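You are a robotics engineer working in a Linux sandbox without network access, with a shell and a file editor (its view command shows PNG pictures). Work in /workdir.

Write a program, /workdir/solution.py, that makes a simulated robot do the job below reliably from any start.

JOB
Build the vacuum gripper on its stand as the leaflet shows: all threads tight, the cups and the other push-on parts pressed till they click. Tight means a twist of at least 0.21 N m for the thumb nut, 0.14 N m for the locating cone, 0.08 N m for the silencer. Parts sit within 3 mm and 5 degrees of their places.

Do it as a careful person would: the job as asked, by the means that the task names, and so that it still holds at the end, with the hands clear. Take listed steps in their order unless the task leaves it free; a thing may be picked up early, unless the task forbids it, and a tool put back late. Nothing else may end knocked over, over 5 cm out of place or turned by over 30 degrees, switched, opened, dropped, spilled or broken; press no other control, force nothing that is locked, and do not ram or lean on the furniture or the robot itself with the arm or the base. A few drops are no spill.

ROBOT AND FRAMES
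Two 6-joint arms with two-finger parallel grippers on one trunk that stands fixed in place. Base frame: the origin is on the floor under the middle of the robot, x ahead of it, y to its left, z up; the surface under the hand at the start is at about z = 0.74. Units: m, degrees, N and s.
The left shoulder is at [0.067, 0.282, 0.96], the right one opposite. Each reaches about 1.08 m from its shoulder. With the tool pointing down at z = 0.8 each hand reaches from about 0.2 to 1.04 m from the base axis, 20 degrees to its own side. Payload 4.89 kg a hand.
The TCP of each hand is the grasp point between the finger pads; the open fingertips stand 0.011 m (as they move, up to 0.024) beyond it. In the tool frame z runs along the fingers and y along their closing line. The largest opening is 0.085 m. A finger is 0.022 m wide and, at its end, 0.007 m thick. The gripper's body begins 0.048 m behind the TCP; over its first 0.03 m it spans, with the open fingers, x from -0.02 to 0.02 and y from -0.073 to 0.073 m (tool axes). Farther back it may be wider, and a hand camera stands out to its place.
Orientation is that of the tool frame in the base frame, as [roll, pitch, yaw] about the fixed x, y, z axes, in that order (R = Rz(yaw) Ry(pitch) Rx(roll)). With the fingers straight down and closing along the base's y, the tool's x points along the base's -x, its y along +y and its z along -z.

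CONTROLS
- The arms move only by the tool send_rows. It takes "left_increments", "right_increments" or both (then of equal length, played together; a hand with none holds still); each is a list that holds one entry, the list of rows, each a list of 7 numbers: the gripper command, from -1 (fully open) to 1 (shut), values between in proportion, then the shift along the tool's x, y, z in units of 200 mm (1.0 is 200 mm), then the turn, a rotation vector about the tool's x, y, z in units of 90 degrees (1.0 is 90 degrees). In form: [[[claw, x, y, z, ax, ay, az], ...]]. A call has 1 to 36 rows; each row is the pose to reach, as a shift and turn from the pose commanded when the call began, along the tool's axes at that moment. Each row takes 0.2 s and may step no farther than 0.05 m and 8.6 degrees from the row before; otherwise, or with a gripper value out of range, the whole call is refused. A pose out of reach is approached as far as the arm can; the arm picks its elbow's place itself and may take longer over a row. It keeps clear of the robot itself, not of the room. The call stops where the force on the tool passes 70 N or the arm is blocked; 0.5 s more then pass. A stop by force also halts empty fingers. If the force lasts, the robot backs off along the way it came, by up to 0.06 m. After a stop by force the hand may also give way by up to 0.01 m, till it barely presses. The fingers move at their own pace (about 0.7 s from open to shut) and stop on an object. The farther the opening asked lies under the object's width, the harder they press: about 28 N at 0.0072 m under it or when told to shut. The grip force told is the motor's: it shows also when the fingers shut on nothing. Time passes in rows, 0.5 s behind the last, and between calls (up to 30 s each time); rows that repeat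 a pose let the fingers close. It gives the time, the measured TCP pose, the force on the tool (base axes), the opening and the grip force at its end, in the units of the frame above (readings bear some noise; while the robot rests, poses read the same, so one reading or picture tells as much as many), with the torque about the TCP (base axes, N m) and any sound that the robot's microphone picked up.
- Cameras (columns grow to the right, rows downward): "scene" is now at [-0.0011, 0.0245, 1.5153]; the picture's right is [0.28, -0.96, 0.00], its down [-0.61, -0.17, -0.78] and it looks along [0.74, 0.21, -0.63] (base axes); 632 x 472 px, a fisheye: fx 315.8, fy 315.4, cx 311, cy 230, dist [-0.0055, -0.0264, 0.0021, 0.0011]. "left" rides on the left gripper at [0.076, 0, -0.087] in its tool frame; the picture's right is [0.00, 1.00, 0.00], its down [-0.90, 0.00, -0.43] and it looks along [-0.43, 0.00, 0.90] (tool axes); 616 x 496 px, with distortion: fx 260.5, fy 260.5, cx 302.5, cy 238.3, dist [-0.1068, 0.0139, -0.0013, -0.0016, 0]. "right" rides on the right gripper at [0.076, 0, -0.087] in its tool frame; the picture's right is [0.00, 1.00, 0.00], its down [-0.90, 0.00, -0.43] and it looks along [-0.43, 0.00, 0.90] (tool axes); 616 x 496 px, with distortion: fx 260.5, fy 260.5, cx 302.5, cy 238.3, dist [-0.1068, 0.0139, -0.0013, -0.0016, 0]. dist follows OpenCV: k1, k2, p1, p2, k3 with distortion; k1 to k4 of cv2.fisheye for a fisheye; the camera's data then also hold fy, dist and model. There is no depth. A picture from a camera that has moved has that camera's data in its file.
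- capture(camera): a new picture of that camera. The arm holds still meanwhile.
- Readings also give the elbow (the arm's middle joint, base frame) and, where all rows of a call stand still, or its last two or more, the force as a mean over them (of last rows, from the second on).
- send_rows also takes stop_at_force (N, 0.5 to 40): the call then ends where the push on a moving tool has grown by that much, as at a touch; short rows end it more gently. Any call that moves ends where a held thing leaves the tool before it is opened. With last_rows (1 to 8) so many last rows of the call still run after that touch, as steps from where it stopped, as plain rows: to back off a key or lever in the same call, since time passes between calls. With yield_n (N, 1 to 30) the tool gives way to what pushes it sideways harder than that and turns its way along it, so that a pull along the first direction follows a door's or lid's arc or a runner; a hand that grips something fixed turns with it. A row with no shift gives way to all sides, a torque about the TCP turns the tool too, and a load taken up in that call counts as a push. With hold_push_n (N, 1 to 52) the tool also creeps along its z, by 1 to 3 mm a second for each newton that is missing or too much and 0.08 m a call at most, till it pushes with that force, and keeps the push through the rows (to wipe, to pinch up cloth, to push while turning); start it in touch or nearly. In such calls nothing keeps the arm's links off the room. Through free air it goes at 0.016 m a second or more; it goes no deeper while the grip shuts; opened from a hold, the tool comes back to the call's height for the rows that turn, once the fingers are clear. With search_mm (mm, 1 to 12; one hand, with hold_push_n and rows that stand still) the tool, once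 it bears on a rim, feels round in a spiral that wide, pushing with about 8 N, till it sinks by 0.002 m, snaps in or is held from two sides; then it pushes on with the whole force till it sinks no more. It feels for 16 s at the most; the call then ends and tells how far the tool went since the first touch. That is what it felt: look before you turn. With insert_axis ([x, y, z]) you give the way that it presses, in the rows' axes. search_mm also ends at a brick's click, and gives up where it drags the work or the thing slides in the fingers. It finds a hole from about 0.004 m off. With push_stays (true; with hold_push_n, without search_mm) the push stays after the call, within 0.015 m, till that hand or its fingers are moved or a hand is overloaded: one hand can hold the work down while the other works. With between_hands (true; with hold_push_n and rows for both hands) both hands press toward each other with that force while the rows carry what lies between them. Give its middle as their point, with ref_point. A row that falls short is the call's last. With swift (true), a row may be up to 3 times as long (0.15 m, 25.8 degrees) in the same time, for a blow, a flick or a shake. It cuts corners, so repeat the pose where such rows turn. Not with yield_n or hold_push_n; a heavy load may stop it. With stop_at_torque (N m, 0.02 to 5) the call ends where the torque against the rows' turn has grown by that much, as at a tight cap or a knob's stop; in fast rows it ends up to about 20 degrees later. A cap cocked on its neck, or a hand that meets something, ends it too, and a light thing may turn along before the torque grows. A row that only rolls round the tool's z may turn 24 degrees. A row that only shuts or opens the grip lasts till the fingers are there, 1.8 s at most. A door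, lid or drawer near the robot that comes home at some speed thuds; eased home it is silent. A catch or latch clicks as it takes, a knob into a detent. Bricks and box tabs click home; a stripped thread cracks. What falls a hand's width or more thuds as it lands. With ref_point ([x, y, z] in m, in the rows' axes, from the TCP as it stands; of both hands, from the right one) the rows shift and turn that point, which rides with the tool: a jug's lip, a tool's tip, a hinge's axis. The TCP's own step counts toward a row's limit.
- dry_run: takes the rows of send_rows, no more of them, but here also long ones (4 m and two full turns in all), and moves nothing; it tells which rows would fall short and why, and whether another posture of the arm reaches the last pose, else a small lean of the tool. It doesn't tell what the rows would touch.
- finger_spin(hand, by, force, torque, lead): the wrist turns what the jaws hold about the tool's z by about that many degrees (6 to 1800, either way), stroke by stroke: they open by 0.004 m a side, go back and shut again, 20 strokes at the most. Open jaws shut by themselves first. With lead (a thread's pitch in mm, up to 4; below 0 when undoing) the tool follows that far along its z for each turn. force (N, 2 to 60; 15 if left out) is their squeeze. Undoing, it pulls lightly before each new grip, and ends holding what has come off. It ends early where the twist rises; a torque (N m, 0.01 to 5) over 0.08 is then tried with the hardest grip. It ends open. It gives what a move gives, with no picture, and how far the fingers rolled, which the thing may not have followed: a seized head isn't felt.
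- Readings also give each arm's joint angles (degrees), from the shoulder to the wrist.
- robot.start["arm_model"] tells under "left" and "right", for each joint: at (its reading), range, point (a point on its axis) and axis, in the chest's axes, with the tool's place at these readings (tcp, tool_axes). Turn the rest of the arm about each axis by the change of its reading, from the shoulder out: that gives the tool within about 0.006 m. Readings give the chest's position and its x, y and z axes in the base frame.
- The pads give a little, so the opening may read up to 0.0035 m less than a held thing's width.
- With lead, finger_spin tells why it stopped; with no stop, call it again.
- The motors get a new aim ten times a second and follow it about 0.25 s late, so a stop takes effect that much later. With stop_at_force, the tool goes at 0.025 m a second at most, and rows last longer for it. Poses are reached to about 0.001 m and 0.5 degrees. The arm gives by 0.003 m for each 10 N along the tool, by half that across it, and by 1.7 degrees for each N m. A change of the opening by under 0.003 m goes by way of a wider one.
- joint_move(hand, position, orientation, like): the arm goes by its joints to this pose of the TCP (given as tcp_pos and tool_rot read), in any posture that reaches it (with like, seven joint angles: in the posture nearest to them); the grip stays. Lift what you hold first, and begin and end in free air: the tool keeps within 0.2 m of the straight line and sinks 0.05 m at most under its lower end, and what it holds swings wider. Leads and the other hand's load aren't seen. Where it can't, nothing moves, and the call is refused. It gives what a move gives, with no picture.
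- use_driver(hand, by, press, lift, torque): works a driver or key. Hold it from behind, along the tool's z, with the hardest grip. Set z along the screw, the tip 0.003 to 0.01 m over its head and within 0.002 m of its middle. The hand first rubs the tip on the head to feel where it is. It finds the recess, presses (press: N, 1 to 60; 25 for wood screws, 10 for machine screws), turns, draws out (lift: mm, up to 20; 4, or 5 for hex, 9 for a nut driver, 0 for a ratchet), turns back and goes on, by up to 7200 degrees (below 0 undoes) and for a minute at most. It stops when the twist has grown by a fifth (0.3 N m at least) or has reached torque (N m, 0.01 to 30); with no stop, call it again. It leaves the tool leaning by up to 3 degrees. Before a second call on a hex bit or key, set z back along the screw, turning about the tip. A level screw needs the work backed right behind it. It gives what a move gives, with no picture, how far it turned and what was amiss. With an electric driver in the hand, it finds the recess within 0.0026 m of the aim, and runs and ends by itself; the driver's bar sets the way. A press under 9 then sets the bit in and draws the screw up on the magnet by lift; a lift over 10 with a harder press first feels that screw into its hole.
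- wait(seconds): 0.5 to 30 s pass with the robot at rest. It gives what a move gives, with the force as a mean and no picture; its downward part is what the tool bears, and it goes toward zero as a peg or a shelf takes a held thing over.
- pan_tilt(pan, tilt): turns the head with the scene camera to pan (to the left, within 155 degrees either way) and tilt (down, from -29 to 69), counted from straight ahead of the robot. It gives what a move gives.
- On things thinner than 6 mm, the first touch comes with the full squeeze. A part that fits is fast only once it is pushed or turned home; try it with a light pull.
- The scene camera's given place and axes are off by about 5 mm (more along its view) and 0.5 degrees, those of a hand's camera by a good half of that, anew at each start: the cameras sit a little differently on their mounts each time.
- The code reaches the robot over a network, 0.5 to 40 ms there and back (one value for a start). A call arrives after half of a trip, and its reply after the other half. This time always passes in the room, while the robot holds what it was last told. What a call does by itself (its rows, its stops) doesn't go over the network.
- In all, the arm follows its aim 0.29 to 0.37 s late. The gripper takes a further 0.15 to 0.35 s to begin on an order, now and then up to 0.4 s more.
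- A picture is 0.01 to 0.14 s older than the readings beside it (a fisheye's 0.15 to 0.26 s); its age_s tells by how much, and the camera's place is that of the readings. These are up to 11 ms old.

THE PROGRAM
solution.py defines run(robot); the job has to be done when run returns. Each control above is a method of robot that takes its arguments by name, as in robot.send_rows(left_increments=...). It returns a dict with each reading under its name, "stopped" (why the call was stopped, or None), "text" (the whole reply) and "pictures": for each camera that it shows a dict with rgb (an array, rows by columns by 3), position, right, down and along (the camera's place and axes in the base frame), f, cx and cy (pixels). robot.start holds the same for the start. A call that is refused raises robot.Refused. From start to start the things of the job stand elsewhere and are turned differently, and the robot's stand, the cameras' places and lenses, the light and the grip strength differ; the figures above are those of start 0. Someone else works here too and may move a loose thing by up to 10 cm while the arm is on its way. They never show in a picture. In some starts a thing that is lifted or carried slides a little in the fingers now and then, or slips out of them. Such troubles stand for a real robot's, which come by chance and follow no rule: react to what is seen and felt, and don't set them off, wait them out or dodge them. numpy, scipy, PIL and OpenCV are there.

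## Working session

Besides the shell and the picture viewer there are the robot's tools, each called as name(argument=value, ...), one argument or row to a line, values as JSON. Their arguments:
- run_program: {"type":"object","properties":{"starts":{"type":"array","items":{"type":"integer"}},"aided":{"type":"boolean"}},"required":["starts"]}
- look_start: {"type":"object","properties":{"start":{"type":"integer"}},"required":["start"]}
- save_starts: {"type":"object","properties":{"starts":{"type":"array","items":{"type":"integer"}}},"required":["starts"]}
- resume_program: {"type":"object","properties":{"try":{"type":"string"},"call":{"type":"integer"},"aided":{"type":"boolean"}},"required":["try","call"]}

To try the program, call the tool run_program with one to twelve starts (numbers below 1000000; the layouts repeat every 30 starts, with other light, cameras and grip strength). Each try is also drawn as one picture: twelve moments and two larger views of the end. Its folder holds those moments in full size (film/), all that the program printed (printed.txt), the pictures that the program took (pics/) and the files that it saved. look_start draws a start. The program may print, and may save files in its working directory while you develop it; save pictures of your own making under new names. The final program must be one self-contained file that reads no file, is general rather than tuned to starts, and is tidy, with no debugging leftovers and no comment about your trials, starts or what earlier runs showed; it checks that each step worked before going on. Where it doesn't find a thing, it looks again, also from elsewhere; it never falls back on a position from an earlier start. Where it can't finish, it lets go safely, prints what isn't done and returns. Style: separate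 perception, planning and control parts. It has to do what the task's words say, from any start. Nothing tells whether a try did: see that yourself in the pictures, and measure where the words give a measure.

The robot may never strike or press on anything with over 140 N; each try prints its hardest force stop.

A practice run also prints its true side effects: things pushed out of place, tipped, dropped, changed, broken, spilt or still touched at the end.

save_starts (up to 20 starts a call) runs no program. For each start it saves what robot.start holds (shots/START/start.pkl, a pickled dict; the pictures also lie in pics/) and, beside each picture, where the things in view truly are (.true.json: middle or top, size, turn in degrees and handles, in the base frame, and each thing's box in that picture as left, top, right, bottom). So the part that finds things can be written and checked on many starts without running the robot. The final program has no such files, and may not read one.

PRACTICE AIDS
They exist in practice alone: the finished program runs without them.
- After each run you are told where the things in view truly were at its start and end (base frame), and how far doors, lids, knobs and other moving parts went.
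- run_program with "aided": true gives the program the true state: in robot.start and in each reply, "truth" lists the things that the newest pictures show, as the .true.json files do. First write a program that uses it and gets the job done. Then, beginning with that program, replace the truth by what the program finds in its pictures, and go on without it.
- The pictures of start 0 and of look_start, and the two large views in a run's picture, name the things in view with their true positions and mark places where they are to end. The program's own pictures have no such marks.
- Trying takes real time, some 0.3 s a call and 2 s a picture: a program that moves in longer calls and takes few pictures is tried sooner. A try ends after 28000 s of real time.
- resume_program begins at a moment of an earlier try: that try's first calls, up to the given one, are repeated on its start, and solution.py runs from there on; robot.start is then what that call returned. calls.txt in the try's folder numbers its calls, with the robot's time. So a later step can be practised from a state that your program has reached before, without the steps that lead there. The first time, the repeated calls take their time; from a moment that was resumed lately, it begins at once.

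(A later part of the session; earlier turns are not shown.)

```bash
cd /workdir && ls && wc -l p/* p_ctx8a/* && cat build.py
```

```text
build.py
dev.py
dims.pkl
ed.py
fitdims.py
learn.py
lg.sh
lib_.py
o1.txt
o2.txt
old
p
p_ctx8a
paints.txt
pics
runs
shots
show.py
showsurvey.py
solution.py
src
start0
t1.py
t10.py
t2.py
t3.py
t4.py
t5.py
t6.py
t7.py
t8.py
t9.py
tw.py
v
   164 p/a_geometry.py
   408 p/b_kit.py
   479 p/c_perception.py
   507 p/d_planning.py
   152 p/e_control.py
   392 p/f_job.py
   164 p_ctx8a/a_geometry.py
   406 p_ctx8a/b_kit.py
   479 p_ctx8a/c_perception.py
   448 p_ctx8a/d_planning.py
   152 p_ctx8a/e_control.py
   392 p_ctx8a/f_job.py
  4143 total
import glob,sys
def source(upto='z'):
    s=''.join(open(f).read() for f in sorted(glob.glob('/workdir/p/*.py')) if f.split('/')[-1][0]<=upto)
    return s.replace('#PAINTS#\n',open('/workdir/paints.txt').read())
if __name__=='__main__':
    s=source()
    for f in sys.argv[1:]: s+='\n'+open(f).read()
    open('/workdir/solution.py','w').write(s); print(len(s.split('\n')),'lines')
```

```bash
cd /workdir && cat p/d_planning.py
```

```text
# ======================================================================================
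# Planning
# ======================================================================================

FINGER_ROOM = 0.009     # how much wider than a part the fingers open
SHUT = 0.002            # the opening of fingers that push
LOOSE_TOP = 0.08        # an empty hand travels above the tallest loose part


@functools.cache
def hand_points(gap):
    """Points on the hand's outline, closest together at the fingertips."""
    boxes, points = gripper(gap) + CAMERA_HOUSING, []
    for box in boxes:
        step = 0.004 if box.high[2] > 0 else 0.008
        axes = [np.linspace(low, high, math.ceil((high - low) / step) + 1) for low, high in zip(box.low, box.high)]
        lattice = np.stack(np.meshgrid(*axes), axis=-1).reshape(-1, 3)
        lattice = lattice[np.isclose(lattice, box.high).any(1) | np.isclose(lattice, box.low)[:, :2].any(1)]
        covered = [((lattice > other.low - 1e-6) & (lattice < other.high + 1e-6)).all(1) for other in boxes[:len(points)]]
        points.append(lattice[~np.any([np.zeros(len(lattice)), *covered], axis=0)])
    return np.vstack(points)


def way_up(tool):
    """The steepest way up that keeps the fingers beside what is between them, per unit of height."""
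    way = UP - tool[2, 1] * tool[:3, 1]
    return way / way[2]


@dataclass(eq=False)
class Grip:
    """One way of holding a part: the pads are `width` apart, and `tool` is the tool's pose in the part's frame."""
    kind: Kind
    side: str
    width: float
    tool: np.ndarray

    @property
    def opening(self):
        return min(self.width + FINGER_ROOM, FULL_OPENING)

    def slant(self, tilt=0):
        """How far the tool is from upright, at the least, while the part rests at this tilt."""
        return round(math.degrees(math.acos(min(-(rests(self.kind, tilt)[:, 2] @ self.tool[:, 2]).min(), 1))))


def deep_hold(kind, tilt, width, turn, pitch):
    """The tool in the frame of a part that rests at `tilt`, with the fingertips just clear of the bench. The closing line
    is turned by `turn` about the part's axis, and the tool by `pitch` about the closing line."""
    tip = fingertip(width)
    tool = tool_pose((0, 0, 0), turn, pitch) @ frame((0, 0, 0.008 - tip))
    corners = apply(tool, [(x, 0, tip) for x in (-0.011, 0.011)])
    foot = max(kind.grip - 0.004, 0.003) if tilt else kind.grip
    along = (foot - corners[:, 2].min() if abs(pitch) <= 90 else kind.high[2] - 0.005 - corners[:, 2].max()) * UP
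    down = tool_pose((0, 0, 0), turn, math.copysign(min(tilt, 90), pitch))[:3, 2]
    too_deep = ((corners + along) @ down).max() - (kind.hull @ down).max() + 0.0025
    return shifted(tool, along - max(too_deep, 0) * down)


@functools.cache
def grips_for(kind, tilt=0):
    """The sure grips on a part that rests in the open."""
    turns = (0,) if kind.round else (90, 270) if tilt else (0, 180)
    width = 2 * kind.high[0] if 90 in turns else kind.width
    pitches = [pitch for pitch in range(-175, 181, 5) if abs(abs(pitch) - tilt) <= 60 and width < FULL_OPENING - 0.004]
    return [Grip(kind, side, width, deep_hold(kind, tilt, width, turn, pitch)) for side in SIDES for turn in turns for pitch in pitches]


def pinches(kind, chance, count=12000):
    """Random ways to get a piece of a part between the pads: each width, with the tool's poses in the part's frame and their costs."""
    for solid, axis in itertools.product(kind.solids, range(3)):
        size, turned = solid.high - solid.low, isinstance(solid, Turned)
        width = kind.width if kind.round and axis < 2 else size[axis]
        if size.max() < 0.02 or width > 0.072:
            continue
        spread = 0.28 * size * (np.arange(3) != axis) * (not turned, not turned, 1)
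        contacts = (solid.low + solid.high) / 2 + chance.uniform(-spread, spread, (count, 3))
        spins, pitches, flips = chance.uniform(0, 360 * kind.round, count), chance.uniform(0, 360, count), 180 * chance.integers(2, size=count)
        aside, depth = chance.uniform(-0.006, 0.006, count), chance.uniform(0.004, 0.016, count)
        tools = np.tile(np.eye(4), (count, 1, 1))
        tools[:, :3, :3] = (Rotation.from_rotvec(spins[:, None] * UP, degrees=True).as_matrix() @ np.roll(np.eye(3), axis - 1, axis=0)
                            @ Rotation.from_euler("YZ", np.c_[pitches, flips], degrees=True).as_matrix())
        tools[:, :3, 3] = contacts - aside[:, None] * tools[:, :3, 0] - (fingertip(width) - depth)[:, None] * tools[:, :3, 2]
        yield width, tools, 40 * np.linalg.norm(contacts - kind.middle, axis=1) + 80 * abs(aside) + 0.012 / depth


def grips_on(part):
    return grips_for(part.kind, min(map(abs, part.kind.tilts), key=lambda tilt: abs(tilt - part.tilt)))


def alike(kind, pose):
    """The poses in which a part looks the same."""
    level = heading(np.cross(UP, pose[:3, 2]) @ pose[:3, :3])
    turns = level + np.arange(0, 360, 6) if kind.round else (0, 180) if kind is CROSS_ARM else (0,)
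    poses = np.array([pose @ frame(turn=(0, 0, turn)) for turn in turns])
    return np.vstack([poses, poses @ kind.end_for_end]) if kind is SPRING and pose[2, 2] < 0.7 else poses


@functools.cache
def rests(kind, tilt):
    return alike(kind, kind.resting(tilt))


@dataclass
class Move:
    """A part goes from `start` to `goal` in one grip: to the seat of `step`, or else to a spot on the bench.
    The tool comes down on it from above, or else reaches in from `entry`."""
    part: Thing
    grip: Grip
    start: np.ndarray
    goal: np.ndarray
    cost: float
    step: Step = None
    entry: np.ndarray = None

    @property
    def side(self):
        return self.grip.side


@dataclass
class Sweep:
    """The shut fingers come in from `entry` to `start`, behind a part, and push it along as far as `goal`."""
    part: Thing
    side: str
    entry: np.ndarray
    start: np.ndarray
    goal: np.ndarray
    cost: float


@functools.cache
def pushing_poses():
    """The tool in all its leans and turns, with its shut fingertips just over the origin."""
    leans = [(0, 0), *itertools.product((15, 30, 45, 60), range(0, 360, 30))]
    tools = np.array([tool_pose((0, 0, 0), yaw, pitch) @ frame(turn=(0, 0, roll)) @ frame((0, 0, -fingertip(SHUT)))
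                      for pitch, yaw in leans for roll in range(0, 360, 30)])
    tips = hand_points(SHUT)[hand_points(SHUT)[:, 2] > 0]
    tools[:, 2, 3] += 0.003 - apply_each(tools, tips)[..., 2].min(1)
    return tools


def first_move(plans, parts):
    return next((move for plan in plans for part in parts if (move := plan(part))), None)


def best_move(moves):
    return min(filter(None, moves), key=lambda move: move.cost, default=None)


def least_cost(ways):
    return min((cost for cost, _ in ways.values()), default=np.inf)


def cheapest(ways, extra=lambda grip: 0):
    """The few cheapest ways of each hand."""
    ranked = sorted(ways, key=lambda grip: ways[grip][0] + extra(grip))
    return {grip: ways[grip] for side in SIDES for grip in [grip for grip in ranked if grip.side == side][:4]}


class Planner:
    """Chooses what to move next, with which hand and grip, and where to."""

    DETOUR = 4.0    # the cost of setting a part down once more
    SWEEPS = 12

    def __init__(self, arms, scene):
        self.arms, self.scene = arms, scene
        self.failed, self.sweeps = [], 0
        self.chance = np.random.default_rng(4)
        self.site_clear = False

    def move_for(self, step):
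        """The next move toward getting a step done. Fallen parts come first, then those that are in the way."""
        fallen = sorted((part for part in self.scene.loose if not part.standing), key=lambda part: -part.middle[2])
        move = first_move((self.right_up, self.fetch, self.unblock, self.sweep), fallen)
        if move or step in self.scene.built:
            return move or self.in_place(step)
        if not self.site_clear:
            move = first_move((self.aside, self.unblock, self.fetch), [part for part in self.scene.loose if self.in_the_way(part)])
            self.site_clear = move is None
        parts = [part for part in self.scene.loose if part.kind is step.kind and part.standing]
        parts.sort(key=lambda part: distance(part.pose, self.scene.seat(step)))
        return move or first_move((lambda part: self.to_seat(part, step), self.unblock, self.fetch, self.sweep), parts)

    def ways(self, pose, relief, grips, step=None):
        """For each grip that works on a part at this pose: its cost, and the pose that the part counts as having."""
        threaded, found = step is not None and step.joint == "thread", {}
        grips = [grip for grip in grips if not (threaded and grip.slant())]
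        poses = alike(grips[0].kind, pose) if grips else None
        for grip in grips:
            arm, tools = self.arms[grip.side], poses @ grip.tool
            slant, lean = np.degrees(np.arccos(np.clip(-tools[:, 2, 2], -1, 1))), abs(tools[:, 2, 1])
            slack, roll = np.minimum(arm.slack(tools), arm.slack(raised(tools, 0.05)) + 0.003), arm.roll(tools)
            costs = (slant / (20 if step else 30)) ** 2 + 5 * lean + np.clip(1 - slack / 0.02, 0, 1) * 2
            costs += abs(roll - 150) / 100 if threaded else (roll / 170) ** 4 * 0.5 + abs(roll) / 900
            costs += self.tried(grip.side, tools)
            usable = (slant < 62) & (lean < 0.6) & (slack > 0.003) & arm.reaches(tools)
            costs[~usable] = np.inf
            index, settled = np.argsort(costs)[:usable.sum()], []
            while len(index) and costs[index[0]] < costs[settled].min(initial=np.inf):
                batch, index = index[:8], index[8:]
                costs[batch] += self.crowding(grip, tools[batch], relief)
                settled += list(batch)
            best = min(settled, key=costs.__getitem__, default=0)
            if np.isfinite(costs[best]) and self.slips_over(grip, poses[best]):
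                found[grip] = float(costs[best]), poses[best]
        return found

    def tried(self, side, tools):
        """The cost of trying again what has failed."""
        return sum(2 * (np.linalg.norm((tools - tool)[:, :3] * (1, 1, 1, 20), axis=(1, 2)) < 0.6) for hand, tool in self.failed if hand == side)

    def crowding(self, grip, tools, relief):
        """The cost of bringing the open hand so near to other things."""
        points = hand_points(grip.opening)
        hand = apply_each(tools, points)
        cells = relief.cells(hand)
        overlaps = [relief.tops(cells, margin) - hand[..., 2] for margin in (0.002, 0.004, 0.008, 0.014)]
        costs = sum(np.where(overlap.max(1) > -0.001, cost, 0) for overlap, cost in zip(overlaps, (np.inf, 3, 1, 0.3)))
        costs += 2 * (overlaps[-1][:, points[:, 2] < -0.05].max(1) > -0.012)
        return costs + np.where(relief.overlap(self.arms[grip.side].underside(tools), 0.014) > -0.005, np.inf, 0)

    @staticmethod
    def slips_over(grip, pose):
        """Whether the open hand comes down over the part without meeting it."""
        tool = pose @ grip.tool
        return np.isinf(Thing(grip.kind, pose).depth(apply(tool, hand_points(grip.opening)), way_up(tool), 0.001)).all()

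    def picks(self, part, *ignored):
        return self.ways(part.pose, Relief(self.scene.without(part, *ignored)), grips_on(part))

    def at_seat(self, step, part):
        seat = raised(self.scene.seat(step), 0.007 if step.kind is CROSS_ARM else 0.001)
        return self.ways(seat, Relief(self.scene.without(part)), grips_for(step.kind), step)

    def headroom(self, tool, gap, part):
        """How far the hand can sink from this pose before its fingers meet anything but the part."""
        return -Relief(self.scene.without(part)).overlap(apply(tool, hand_points(round(gap, 3))), 0.002)

    def in_place(self, step):
        """A grip on a part that is on its pin already."""
        part = self.scene.built[step]
        return best_move(Move(part, grip, shifted(pose, (part.pose - pose)[:3, 3]), pose, cost, step)
                         for grip, (cost, pose) in self.at_seat(step, part).items())

    def to_seat(self, part, step):
        """Brings a part to its seat, or to a spot from which another grip does that better."""
        picks, onward = self.picks(part), self.at_seat(step, part)
        direct = best_move(Move(part, grip, pose, onward[grip][1], cost + onward[grip][0], step)
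                           for grip, (cost, pose) in picks.items() if grip in onward)
        if direct and direct.cost < self.DETOUR + least_cost(onward):
            return direct
        return best_move((direct, self.to_bench(part, 0, picks, onward, self.scene.seat(step))))

    def right_up(self, part):
        """Stands a fallen part on the bench, or else lays it where it can be stood up."""
        picks = self.picks(part)
        move = self.to_bench(part, 0, picks)
        if move or len(part.kind.tilts) == 1:
            return move
        tilt = part.kind.tilts[1]
        tipping = {grip: (0, None) for grip in grips_for(part.kind, tilt) if grip.slant() in (40, 45)}
        return self.to_bench(part, math.copysign(tilt, part.pose[2, 1]), picks, tipping)

    def aside(self, part, away_from=None):
        """Moves a part to a free spot, if possible one that is handy for its seat."""
        step = next(step for step in STEPS if step.kind is part.kind and step not in self.scene.built)
        picks = self.picks(part)
        return (self.to_bench(part, 0, picks, self.at_seat(step, part), self.scene.seat(step), away_from)
                or self.to_bench(part, 0, picks, away_from=away_from))

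    def unblock(self, part):
        """Moves a neighbour that hinders taking a part."""
        others = sorted((other for other in self.scene.loose if other is not part and other.standing), key=lambda other: distance(other.pose, part.pose))
        others = [other for other in others[:6] if distance(other.pose, part.pose) < 0.3]
        others.sort(key=lambda other: -len(self.picks(part, other)))
        if len(self.picks(part, *others)) == len(self.picks(part)):
            return None
        return first_move([lambda other: self.aside(other, part)], others)

    def fetch(self, part):
        """Takes a part out of a nook in whatever grip gets at it, and puts it down in the open: upright if that grip allows."""
        picks, entries = self.nook_picks(part)
        moves = [self.to_bench(part, tilt, picks) for tilt in part.kind.tilts]
        move = moves[0] or best_move(moves)
        return move and replace(move, entry=entries[move.grip])

    def nook_picks(self, part):
        """The pinches that can reach a part along the tool's axis, each with its cost; and their entries."""
        relief, picks, entries = Relief(self.scene.without(part)), {}, {}
        for (width, holds, costs), side in itertools.product(pinches(part.kind, self.chance), SIDES):
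            arm, tools, gap = self.arms[side], part.pose @ holds, width + FINGER_ROOM
            index = np.flatnonzero(self.is_free(arm, tools, gap, relief, 0.002))
            index = index[np.argsort(costs[index] + 4 * tools[index, 2, 2])][:300]
            costs = costs[index] + 4 * (1 + tools[index, 2, 2]) + self.tried(side, tools[index])
            costs += sum(cost * ~self.is_free(arm, tools[index], gap, relief, margin) for margin, cost in ((0.004, 3), (0.008, 1)))
            for order in np.argsort(costs)[:60]:
                grip, tool = Grip(part.kind, side, width, holds[index[order]]), tools[index[order]]
                entry = self.way_in(arm, tool, gap, relief, part.hull) if self.encloses(grip) else None
                if entry is not None:
                    picks[grip], entries[grip] = (costs[order], part.pose), entry
        return picks, entries

    @staticmethod
    def encloses(grip):
        """Whether the hand, open or shut on the part, comes along its axis without meeting it."""
        points = np.vstack([hand_points(gap) for gap in (grip.opening, max(grip.width, 2 * grip.kind.high[1] * grip.kind.round) + 0.002)])
        return np.isinf(grip.kind.depth(apply(grip.tool, points), -grip.tool[:3, 2])).all()

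    def way_in(self, arm, tool, gap, relief, load):
        """The pose from which the tool can come in along its axis and draw out a load, and which is open from above."""
        poses = np.array([tool @ frame((0, 0, -back)) for back in np.arange(0, 0.13, 0.008)])
        for pose, free in zip(poses, self.is_free(arm, poses, gap, relief, 0.002)):
            carried = load + (pose - tool)[:3, 3]
            if not free or relief.meets(carried, -0.002).sum() > 0.03 * len(load):
                return None
            if np.linalg.norm(pose - tool) > 0.03 and relief.overlap(np.vstack([apply(pose, hand_points(gap)), carried]), 0.006) < 0:
                return pose

    @staticmethod
    def is_free(arm, tools, gap, relief, margin):
        """Which poses the hand can take without coming within the margin of anything."""
        free = tools[:, 2, 2] < -0.3
        free[free] = arm.reaches(tools[free])
        for stride in (97, 13, 1):
            free[free] = ~relief.meets(apply_each(tools[free], hand_points(gap)[::stride]), margin).any(1)
        free[free] = relief.overlap(arm.underside(tools[free]), 0.014) < -0.005
        return free

    def to_bench(self, part, tilt, picks, onward=None, bound_for=None, away_from=None):
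        """The cheapest move to a free spot, from which one of the onward grips can take the part further."""
        picks = cheapest({grip: way for grip, way in picks.items() if grip.slant(tilt) <= 60}, lambda grip: (grip.slant(tilt) / 30) ** 2)
        if not picks or onward == {}:
            return None
        onward, moves = cheapest(onward or {}), []
        relief = Relief(self.scene.without(part) + self.scene.to_come(part.kind))
        for remoteness, spot in self.spots(part, tilt, relief, (picks, onward), bound_for, away_from):
            puts = self.ways(spot, relief, picks)
            takes = self.ways(spot, relief, onward) if puts else {}
            further = min((cost + onward[grip][0] for grip, (cost, _) in takes.items()), default=np.inf if onward else 0)
            if puts and np.isfinite(further):
                moves.append(best_move(Move(part, grip, picks[grip][1], pose, picks[grip][0] + cost + further + remoteness + self.DETOUR)
                                       for grip, (cost, pose) in puts.items()))
            if len(moves) >= (5 if part.kind.round and not tilt else 20):
                break
        return best_move(moves)

    def spots(self, part, tilt, relief, grip_sets, bound_for, away_from):
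        """Free places on the bench, the handiest first, each with its cost."""
        kind = part.kind
        places = np.array([(x, y, TABLE) for x in np.arange(0.62, 1.0, 0.02) for y in np.arange(-0.7, 0.7, 0.02)])
        room, inland = relief.room(places) - kind.high[1], self.scene.inland(places)
        costs = np.linalg.norm(places - part.middle, axis=1) + 40 * np.maximum(0.06 - room, 0) + 15 * np.maximum(0.1 - inland, 0)
        costs += np.linalg.norm(places - bound_for[:3, 3], axis=1) if bound_for is not None else 0
        tools = tool_poses(np.c_[places + 0.04 * UP, 0 * places])
        for grips in filter(None, grip_sets):
            costs += 40 * np.maximum(0.025 - np.max([self.arms[side].slack(tools) for side in {grip.side for grip in grips}], axis=0), 0)
        usable = (room > 0.015) & (inland > 0.035)
        if away_from is not None:
            usable &= np.linalg.norm(places - away_from.middle, axis=1) > distance(part.pose, away_from.pose) + 0.1
        costs[~usable] = np.inf
        for _ in range(40):
            best = costs.argmin()
            if not np.isfinite(costs[best]):
                return
            for turn in (0,) if kind.round and not tilt else range(0, 360, 30):
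                spot = Thing(kind, frame(places[best], (0, 0, turn)) @ kind.resting(tilt))
                if relief.overlap(spot.footprint, 0.014) < 0 and self.scene.inland(spot.footprint).min() > 0.01:
                    yield costs[best], spot.pose
            costs[np.linalg.norm(places - places[best], axis=1) < 0.03] = np.inf

    def awkwardness(self, places, relief):
        """The cost of gripping something at these places."""
        tools = tool_poses(np.c_[places[:, :2], np.full(len(places), TABLE + 0.04), 0 * places])
        slack = np.max([arm.slack(tools) for arm in self.arms.values()], axis=0)
        return 60 * np.maximum(0.07 - relief.room(places), 0) + 30 * np.maximum(-slack, 0) + 60 * np.maximum(0.1 - self.scene.inland(places), 0)

    def sweep(self, part):
        """The push that brings a part that can't be gripped to the handiest place."""
        if self.sweeps >= self.SWEEPS or not part.kind.round and part.kind is not EJECTOR:
            return None
        reliefs = Relief(self.scene.things), Relief(self.scene.without(part))
        ways = [np.array([math.cos(angle), math.sin(angle), 0]) for angle in np.radians(range(0, 360, 20))]
        return best_move(self.push(part, side, way, room, *reliefs) for side in SIDES for way in ways for room in (0.014, 0.028))

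    def push(self, part, side, way, room, with_part, without):
        """The best push along a way, for fingertips that start so far behind the part."""
        arm, hull = self.arms[side], part.hull
        behind = part.middle + way * (((hull - part.middle) @ way).min() - room)
        starts = frame((*behind[:2], max(hull[:, 2].min(), TABLE))) @ pushing_poses()
        starts = starts[arm.reaches(starts)]
        for back in (0, 0.06, 0.015, 0.03, 0.045):
            starts = starts[self.is_free(arm, starts @ frame((0, 0, -back)), with_part, back == 0.06)]
        best = None
        for length in np.arange(0.01, 0.19, 0.01):
            pushed = way * max(length - room + 0.008, 0)
            starts = starts[self.is_free(arm, frame(way * length) @ starts, without)]
            if not len(starts) or without.meets(hull + pushed, -0.002).mean() > 0.1:
                break
            if length > room:
                costs = self.awkwardness((part.middle + pushed)[None], without) + 3 * length + starts[:, 2, 2] + self.tried(side, starts)
                start = starts[costs.argmin()]
                best = best_move((best, Sweep(part, side, start @ frame((0, 0, -0.06)), start, shifted(start, way * length), costs.min())))
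        return best

    def in_the_way(self, part):
        """Whether a loose part would end up under the growing gripper, or be hemmed in by it."""
        if part.kind is BEAM or not part.standing or distance(part.pose, self.scene.stand.pose) > 0.35 + 2 * part.kind.radius:
            return False
        fixed, to_come = self.scene.without(*self.scene.loose), self.scene.to_come(part.kind)
        if Relief(to_come).overlap(part.footprint, 0.008) > 0:
            return True
        later, grips = Relief(fixed + to_come), grips_for(part.kind)
        if least_cost(self.ways(part.pose, later, [grip for grip in grips if not grip.slant()])) < self.DETOUR:
            return False
        return least_cost(self.ways(part.pose, later, grips)) > least_cost(self.ways(part.pose, Relief(fixed), grips)) + self.DETOUR


class Navigator:
    """Chooses one hand's viewpoints and its ways through the air."""

    def __init__(self, arm, scene):
        self.arm, self.scene = arm, scene
        self.parking = tool_pose((0.45, 0.6 * arm.outward, 1.05), 0)

    def facing(self, place, turn, pitch=0.0):
        """The tool at a place, turned from the arm's own direction."""
        return self.arm.drawn_in(tool_pose(place, self.arm.azimuth(tool_pose(place, 0)) + turn, pitch), 0.01)

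    def over_bench(self, attempt):
        """Poses from which the hand sees its half of the bench; other ones at each attempt."""
        outward = self.arm.outward
        if attempt == 0:
            return ([tool_pose((0.76, y * outward, 0.97), 0) for y in (0.55, 0.33, 0.11)]
                    + [tool_pose((0.95, y * outward, 0.96), 0, 18) for y in (0.11, 0.33, 0.55)])
        places = [(0.68, 0.6), (0.68, 0.35), (0.68, 0.1), (0.86, 0.0), (0.88, 0.25), (0.88, 0.5)]
        return [self.facing((x, y * outward, 0.98), 120 * (-1) ** attempt) for x, y in places]

    def round_stand(self):
        place = self.scene.stand.pose[:3, 3] + (-0.035, 0, 0.17)
        return [self.facing(place, turn * self.arm.outward) for turn in (-135, -45, 45, 135)]

    def round_about(self, thing):
        """Poses from which the hand sees a thing closely, from its sides."""
        relief, points = Relief([*self.scene.things, thing]), hand_points(FULL_OPENING)
        poses = np.array([self.facing(thing.middle + 0.075 * UP, turn, 25) for turn in (-100, -35, 35, 100)])
        for _ in range(3):
            poses[:, 2, 3] += np.maximum(self.lift(poses, points, relief, LOOSE_TOP), 0)
            poses = self.arm.drawn_in(poses, 0.01)
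        return poses

    def lift(self, tools, points, relief, floor, room=0.02):
        """By how much each pose has to rise for the wrist and the points on the tool to pass over all things."""
        hand = apply_each(tools, points)
        return np.max([relief.overlap(hand, 0.018) + room, relief.overlap(self.arm.underside(tools), 0.024) + 0.012,
                       TABLE + floor - hand[..., 2].min(1)], axis=0)

    def curve(self, start, goal, bend):
        """Poses from start to goal, on a curve that `bend` draws aside after its start and before its end."""
        ends = np.array([self.arm.coordinates(start), self.arm.coordinates(goal)])
        length = distance(start, goal) + np.linalg.norm(bend, axis=1).sum() / 3
        share = np.linspace(0, 1, 2 + int(max(length / 0.022, abs(ends[1, 3:] - ends[0, 3:]).max() / 7.5)))[:, None]
        rows = (1 - share) * ends[0] + share * ends[1]
        rows[:, :2] += 3 * share * (1 - share) * ((1 - share) * bend[0] + share * bend[1])
        bearing = np.degrees(np.arctan2(rows[:, 1] - self.arm.base[1], rows[:, 0] - self.arm.base[0]))
        rows[:, 3] += bearing - np.linspace(bearing[0], bearing[-1], len(rows))
        return tool_poses(rows)

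    def lifted(self, tools, points, relief, floor, slope, room=0.02):
        """The poses, high enough to pass over all things and no steeper than the slope."""
        along = np.cumsum(np.linalg.norm(np.diff(tools[:, :2, 3], axis=0, prepend=tools[:1, :2, 3]), axis=1))
        least, tools = tools[:, 2, 3].copy(), tools.copy()
        least[1:-1] *= floor > 0
        for _ in range(2):
            reached = self.arm.drawn_in(tools)
            least = np.maximum(least, reached[:, 2, 3] + self.lift(reached, points, relief, floor, room))
            tools[:, 2, 3] = (least - slope * abs(along - along[:, None])).max(1)
        return self.arm.drawn_in(tools)

    def risk(self, way, load, relief):
        """What carrying risks along a way: more where the load is high, over other things or near the bench's edge."""
        points = apply_each(way, load)
        over_things = relief.tops(relief.cells(points), 0.018).max(1) > TABLE + MM
        exposure = 1 + (points[..., 2].min(1) - TABLE) / 0.02 + 3 * over_things + 200 * np.maximum(0.07 - self.scene.inland(points.mean(1)), 0)
        beyond_reach = (abs(self.arm.roll(way)) > self.arm.ROLL_LIMIT + 3) | (way[:, 1, 3] * self.arm.outward < -0.32)
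        return (exposure + 100 * beyond_reach)[1:] @ np.maximum(np.linalg.norm(np.diff(way[:, :3, 3], axis=0), axis=1), 0.02)

    def route(self, start, goal, gap, part=None, hold=None):
        """Up, across and down: straight with an empty hand, and low over the bare bench with a load."""
        relief, points = Relief(self.scene.without(part)), hand_points(round(gap, 3))[::3]
        if part is None:
            way = self.lifted(self.curve(start, goal, np.zeros((2, 2))), points, relief, LOOSE_TOP, 0.3)
            way = [*way[:-1:2], way[-1]]
        else:
            load, chance = apply(hold, part.kind.hull[::2]), np.random.default_rng(3)
            points, best = np.vstack([points, load]), (np.inf, np.zeros((2, 2)), None)
            for spread in [0, *np.geomspace(0.2, 0.04, 50)]:
                bend = best[1] + spread * chance.normal(size=(2, 2))
                way = self.lifted(self.curve(start, goal, bend), points, relief, 0, 0.7, part.kind.slide + 0.005)
                best = min(best, (self.risk(np.array([start, *way, goal]), load, relief), bend, way), key=lambda option: option[0])
            way = list(best[2])
        up, down = ([*self.arm.drawn_in(line(a, b, 0.025)), b] if np.linalg.norm((a - b)[:3, 3]) > 0.002 else []
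                    for a, b in ((start, way[0]), (way[-1], goal)))
        return [*up, *way[1:], way[-1], *down[:-1], goal]
```

```bash
cd /workdir && cat p/a_geometry.py p/e_control.py
```

```text
"""Builds the vacuum gripper on its stand, step by step as the leaflet shows.

Parts of this file: geometry, the kit, perception, planning, control, the job.
Lengths are in metres (the kit's drawings in millimetres), angles in degrees.
"""
import functools
import itertools
import math
import re
from dataclasses import dataclass, field, replace

import cv2
import numpy as np
from scipy import ndimage
from scipy.spatial.transform import Rotation

# ======================================================================================
# Geometry
# ======================================================================================

MM = 0.001
TABLE = 0.74
UP = np.array([0.0, 0.0, 1.0])
SIDES = "left", "right"


def frame(place=(0, 0, 0), turn=(0, 0, 0)):
    """A 4 x 4 pose from a place and a rotation vector."""
    pose = np.eye(4)
    pose[:3, :3] = cv2.Rodrigues(np.radians(np.array(turn, float)))[0]
    pose[:3, 3] = place
    return pose


def inverse(pose):
    return np.linalg.inv(pose)


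def apply(pose, points):
    return np.asarray(points) @ pose[:3, :3].T + pose[:3, 3]


def apply_each(poses, points):
    return points @ poses[:, :3, :3].transpose(0, 2, 1) + poses[:, None, :3, 3]


def shifted(pose, by):
    return frame(by) @ pose


def raised(pose, by):
    return shifted(pose, by * UP)


def turn_of(pose):
    """The rotation vector of a pose."""
    return Rotation.from_matrix(pose[:3, :3]).as_rotvec(degrees=True)


def wrap(angle):
    return (angle + 180) % 360 - 180


def heading(vector):
    return math.degrees(math.atan2(vector[1], vector[0]))


def distance(a, b):
    """Level distance between two poses."""
    return math.hypot(a[0, 3] - b[0, 3], a[1, 3] - b[1, 3])


def tool_poses(coordinates):
    """Tool poses from rows of x, y, z, yaw, lean and pitch. At yaw 0 the camera is on the robot's side;
    the lean tips the closing line, and a positive pitch points the fingers away from the camera's side."""
    rows = np.reshape(coordinates, (-1, 6))
    poses = np.tile(np.eye(4), (len(rows), 1, 1))
    poses[:, :3, :3] = Rotation.from_euler("ZXY", rows[:, 3:] * (1, 1, -1) + (0, 0, 180), degrees=True).as_matrix()
    poses[:, :3, 3] = rows[:, :3]
    return poses.reshape(*np.shape(coordinates)[:-1], 4, 4)


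def tool_pose(place, yaw, pitch=0.0):
    return tool_poses([*place, yaw, 0, pitch])


def line(start, goal, step, turn=8.0):
    """Poses from start to goal, no farther apart than the step and the turn."""
    change = inverse(start) @ goal
    shift, rotation = change[:3, 3], turn_of(change)
    count = max(1, math.ceil(np.linalg.norm(shift) / step), math.ceil(np.linalg.norm(rotation) / turn))
    return [start @ frame(shift * share, rotation * share) for share in np.arange(1, count + 1) / count]


def fingertip(gap):
    """How far the fingertips stand beyond the TCP at this opening."""
    return math.sqrt(0.0571 ** 2 - (gap / 2 - 0.0054) ** 2) - 0.0324


class Arm:
    """Closed-form reach of one arm, from the model that the robot gives. It takes one pose or a stack of them."""

    ROLL_LIMIT = 171

    def __init__(self, start, side):
        model = start["arm_model"][side]
        points = np.array(model["point"]) + start["chest position"]
        across, along = np.array(model["axis"][1]), np.array(model["axis"][6])
        tcp = np.array(model["tcp"]) + start["chest position"]
        self.base = points[0]
        self.outward = np.sign(self.base[1])
        self.offset = float((points[6] - points[0]) @ across)
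        self.upper = float(np.linalg.norm(np.cross(points[3] - points[1], across)))
        self.fore = float(np.linalg.norm(np.cross(points[4] - points[3], across)))
        self.wrist = float(np.linalg.norm(np.cross(points[6] - points[5], along)))
        self.hand = abs(float((tcp - points[5]) @ along))

    def _wrist(self, tool):
        """The normal of the arm's plane, the wrist's centre, and the way of the link that leads to it."""
        centre = tool[..., :3, 3] - self.hand * tool[..., :3, 2]
        x, y = centre[..., 0] - self.base[0], centre[..., 1] - self.base[1]
        azimuth = np.arctan2(y, x) - np.arcsin(np.clip(self.offset / np.hypot(x, y), -1, 1))
        normal = np.stack([-np.sin(azimuth), np.cos(azimuth), 0 * azimuth], axis=-1)
        link = np.cross(tool[..., :3, 2], normal)
        return normal, centre, link / np.linalg.norm(link, axis=-1, keepdims=True)

    def azimuth(self, tool):
        return heading(self._wrist(tool)[0]) - 90

    def slack(self, tool):
        """By how much the arm could stretch farther."""
        normal, centre, link = self._wrist(tool)
        return self.upper + self.fore - np.linalg.norm(centre - self.wrist * link - self.offset * normal - self.base, axis=-1)

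    def roll(self, tool):
        """The last joint's angle, counted like a yaw."""
        link = self._wrist(tool)[2]
        return np.degrees(np.arctan2(-(link * tool[..., :3, 1]).sum(-1), -(link * tool[..., :3, 0]).sum(-1)))

    def reaches(self, tool):
        return (self.slack(tool) > 0.003) & (abs(self.roll(tool)) < self.ROLL_LIMIT) & (tool[..., 1, 3] * self.outward > -0.3)

    def coordinates(self, tool):
        """The row for tool_poses, with the yaw counted the way that the last joint allows."""
        yaw, lean, turn = Rotation.from_matrix(tool[:3, :3]).as_euler("ZXY", degrees=True)
        near = self.azimuth(tool) + self.roll(tool)
        return np.array([*tool[:3, 3], near + wrap(yaw - near), lean, wrap(180 - turn)])

    def drawn_in(self, tool, slack=0.003):
        """The pose, moved toward the arm's base as far as needed to reach it."""
        tool = np.array(tool)
        for _ in range(6):
            inward = (self.base - tool[..., :3, 3]) * (1, 1, 0)
            tool[..., :3, 3] += inward * (np.maximum(slack - self.slack(tool), 0) / np.linalg.norm(inward, axis=-1))[..., None]
        return tool

    def underside(self, tool):
        """Points under the wrist's three housings and the end of the forearm."""
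        normal, centre, link = self._wrist(tool)
        bend = centre - self.wrist * link
        corners = [bend - (self.offset + 0.02) * normal, bend, bend - 0.02 * link, centre, centre + 0.07 * tool[..., :3, 2]]
        spine = np.concatenate([np.linspace(a, b, 4, axis=-2) for a, b in zip(corners, corners[1:])], axis=-2)
        rim = [(0.048 * math.cos(angle), 0.048 * math.sin(angle), -0.04) for angle in np.radians(range(0, 360, 45))]
        return np.concatenate([spine + offset for offset in [(0, 0, -0.058), *rim]], axis=-2)


# ======================================================================================
# Control
# ======================================================================================

LIGHT_GRIP, FIRM_GRIP, HARDEST_GRIP = 14, 22, math.inf
PAD_GIVE = 0.0072 / 28      # per newton of the grip


class Mishap(Exception):
    """Something did not go as planned."""


class Hand:
    """Moves one hand, and keeps what it feels and hears.

    Rows count from the commanded pose, which no reading tells: `aim` estimates it and `doubt` is its variance.
    `part` is the thing in the fingers, `grip` the way it was taken and `hold` its pose in the tool's frame.
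    `axis` is the place that the tool has lately turned round, and `play` how far the fingers shut before they press."""

    def __init__(self, robot, side):
        self.robot, self.side, self.arm = robot, side, Arm(robot.start, side)
        self.claw, self.play, self.heard, self.pops = -1.0, 0.0, [], []
        self.part = self.grip = self.hold = self.axis = None
        self._read(robot.start)
        self.aim, self.doubt = self.tool, 1.0
        self.camera = Camera(robot.start["pictures"][side], self.tool)

    def _read(self, reply):
        self.tool = frame(reply[f"{self.side}_tcp_pos"])
        self.tool[:3, :3] = Rotation.from_euler("xyz", reply[f"{self.side}_tool_rot"], degrees=True).as_matrix()
        self.gap, self.pinch = reply[f"{self.side}_finger_gap"], reply[f"{self.side}_gripper_force"]
        self.twist = -np.dot(reply[f"{self.side}_moment"], self.tool[:3, 2])
        self.stopped = reply["stopped"] or ""
        self.heard += re.findall(r"\w+", " ".join(re.findall(r"heard: (.*)", reply["text"])))

    def _call(self, control, aim=None, **arguments):
        """Calls a control of the robot; `aim` is the commanded pose behind it, if nothing interferes."""
        try:
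            reply = control(**arguments)
        except self.robot.Refused as refusal:
            raise Mishap(f"the robot refused: {refusal}") from refusal
        self._read(reply)
        if aim is None or self.stopped or np.linalg.norm((aim - self.tool)[:3, 3]) > 0.01:
            self.aim, self.doubt = self.tool, 1.0
        else:
            self.doubt += (np.linalg.norm((aim - self.aim)[:3, 3]) / 0.2) ** 2 + 0.05
            self.aim = aim
            if np.linalg.norm((aim - self.tool)[:3, 3]) < 0.002:
                self.doubt /= self.doubt + 1
                self._trust_reading(self.doubt)
        if self.part:
            part, self.part.pose = self.part, self.tool @ self.hold
            if self.gap < self.grip.width / 2 or "left the tool" in self.stopped:
                self.part = None
                raise Mishap(f"the {part.kind.name} has left the fingers")
        if "pop" in self.heard:
            self.heard.clear()
            self.pops.append(self.tool)
            raise Mishap("a part was heard to pop off")
        return reply

    def _trust_reading(self, share):
        miss = inverse(self.aim) @ self.tool
        self.aim = self.aim @ frame(share * miss[:3, 3], share * turn_of(miss))

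    def _rows(self, poses, **options):
        rows = [[self.claw, *(step[:3, 3] / 0.2).tolist(), *(turn_of(step) / 90).tolist()] for step in inverse(self.aim) @ np.array(poses)]
        self._call(self.robot.send_rows, None if {"hold_push_n", "yield_n"} & options.keys() else poses[-1], **{f"{self.side}_increments": [rows]}, **options)
        if "limit" in self.stopped:
            raise Mishap(f"the {self.side} hand ran into something")

    def follow(self, poses):
        """Goes through free air."""
        poses = [pose for a, b in zip([self.aim, *poses], poses) for pose in line(a, b, 0.046, 8.2)]
        for first in range(0, len(poses), 20):
            self._rows(poses[first:first + 20])
            if self.stopped:
                raise Mishap(f"the {self.side} hand was stopped: {self.stopped}")
        if np.linalg.norm((poses[-1] - self.tool)[:3, 3]) > 0.015:
            raise Mishap(f"the {self.side} hand fell short")

    def settle(self, goal, marks, tolerance=0.0004):
        """Goes to a pose close by, till the marks (points in the tool's frame) stand right over their places."""
        for attempt in range(5):
            self._trust_reading(0.5 if attempt else 0.0)
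            self.follow([goal])
            if np.linalg.norm((apply(self.tool, marks) - apply(goal, marks))[:, :2], axis=1).max() < tolerance:
                break

    def feel(self, goal, step, force=3.0):
        """Goes straight toward a pose, and tells whether it touched something on the way."""
        poses = line(self.aim, goal, step)
        for first in range(0, len(poses), 36):
            self._rows(poses[first:first + 36], stop_at_force=force)
            if self.stopped:
                return True
        return False

    def press(self, force, rows=4):
        """Pushes straight down."""
        self._rows([self.aim] * rows, hold_push_n=force, insert_axis=(-self.aim[2, :3]).tolist())

    def turn(self, by, pushing=False):
        """Screws on by some degrees, giving way to where the thread leads. Gives the twist at the end."""
        self._rows(line(self.aim, self.aim @ frame(turn=(0, 0, by)), 1.0, 10), yield_n=1, **({"hold_push_n": 3} if pushing else {}))
        self.axis = self.axis + by / 240 * (self.tool[:3, 3] - self.axis)
        return self.twist

    def spin_to(self, goal):
        """Rolls the open fingers round to a pose that is nearly on the tool's axis."""
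        ends = self.arm.coordinates(self.aim), self.arm.coordinates(goal)
        poses = tool_poses(np.linspace(*ends, 2 + int(abs(ends[1][3] - ends[0][3]) / 8))[1:])
        self.follow(list(poses))

    def squeeze(self, width, force):
        """Shuts the fingers on something of this width, and makes sure that it is between them. A light grip is tuned by its reading."""
        play = self.play
        for _ in range(3):
            self.claw = claw_for(width - force * PAD_GIVE - play)
            if force == HARDEST_GRIP:
                self._rows([self.aim])
            else:
                self._rows([self.aim] * 10, yield_n=1)
            if force > LIGHT_GRIP or abs(self.pinch - force) < 3:
                break
            play += (force - self.pinch) * PAD_GIVE
        if abs(self.gap - width) > 0.004 or self.pinch < 3:
            self.open_to(width + FINGER_ROOM)
            raise Mishap("the fingers did not close on the part as they should")
        self.play = play

    def close_on(self, part, grip, force):
        """Takes hold of a part; the pads centre and align it along their closing line."""
        self.squeeze(grip.width, force)
        seen, hold = inverse(self.tool) @ part.pose, inverse(grip.tool)
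        hold = frame(turn=(0, turn_of(seen @ grip.tool)[1], 0)) @ hold
        self.hold = shifted(hold, apply(seen, part.kind.middle) * (1, 0, 1) - apply(hold, part.kind.middle))
        self.part, self.grip = part, grip

    def open_to(self, gap):
        self.part, self.claw = None, claw_for(gap)
        self._rows([self.aim])

    def look(self):
        self._call(self.robot.wait, self.aim, seconds=0.5)
        return View(self.camera, self.robot.capture(camera=self.side)["pictures"][self.side]["rgb"], self.tool, self.gap)


def claw_for(gap):
    return float(np.clip(1 - 2 * gap / FULL_OPENING, -1, 1))
```

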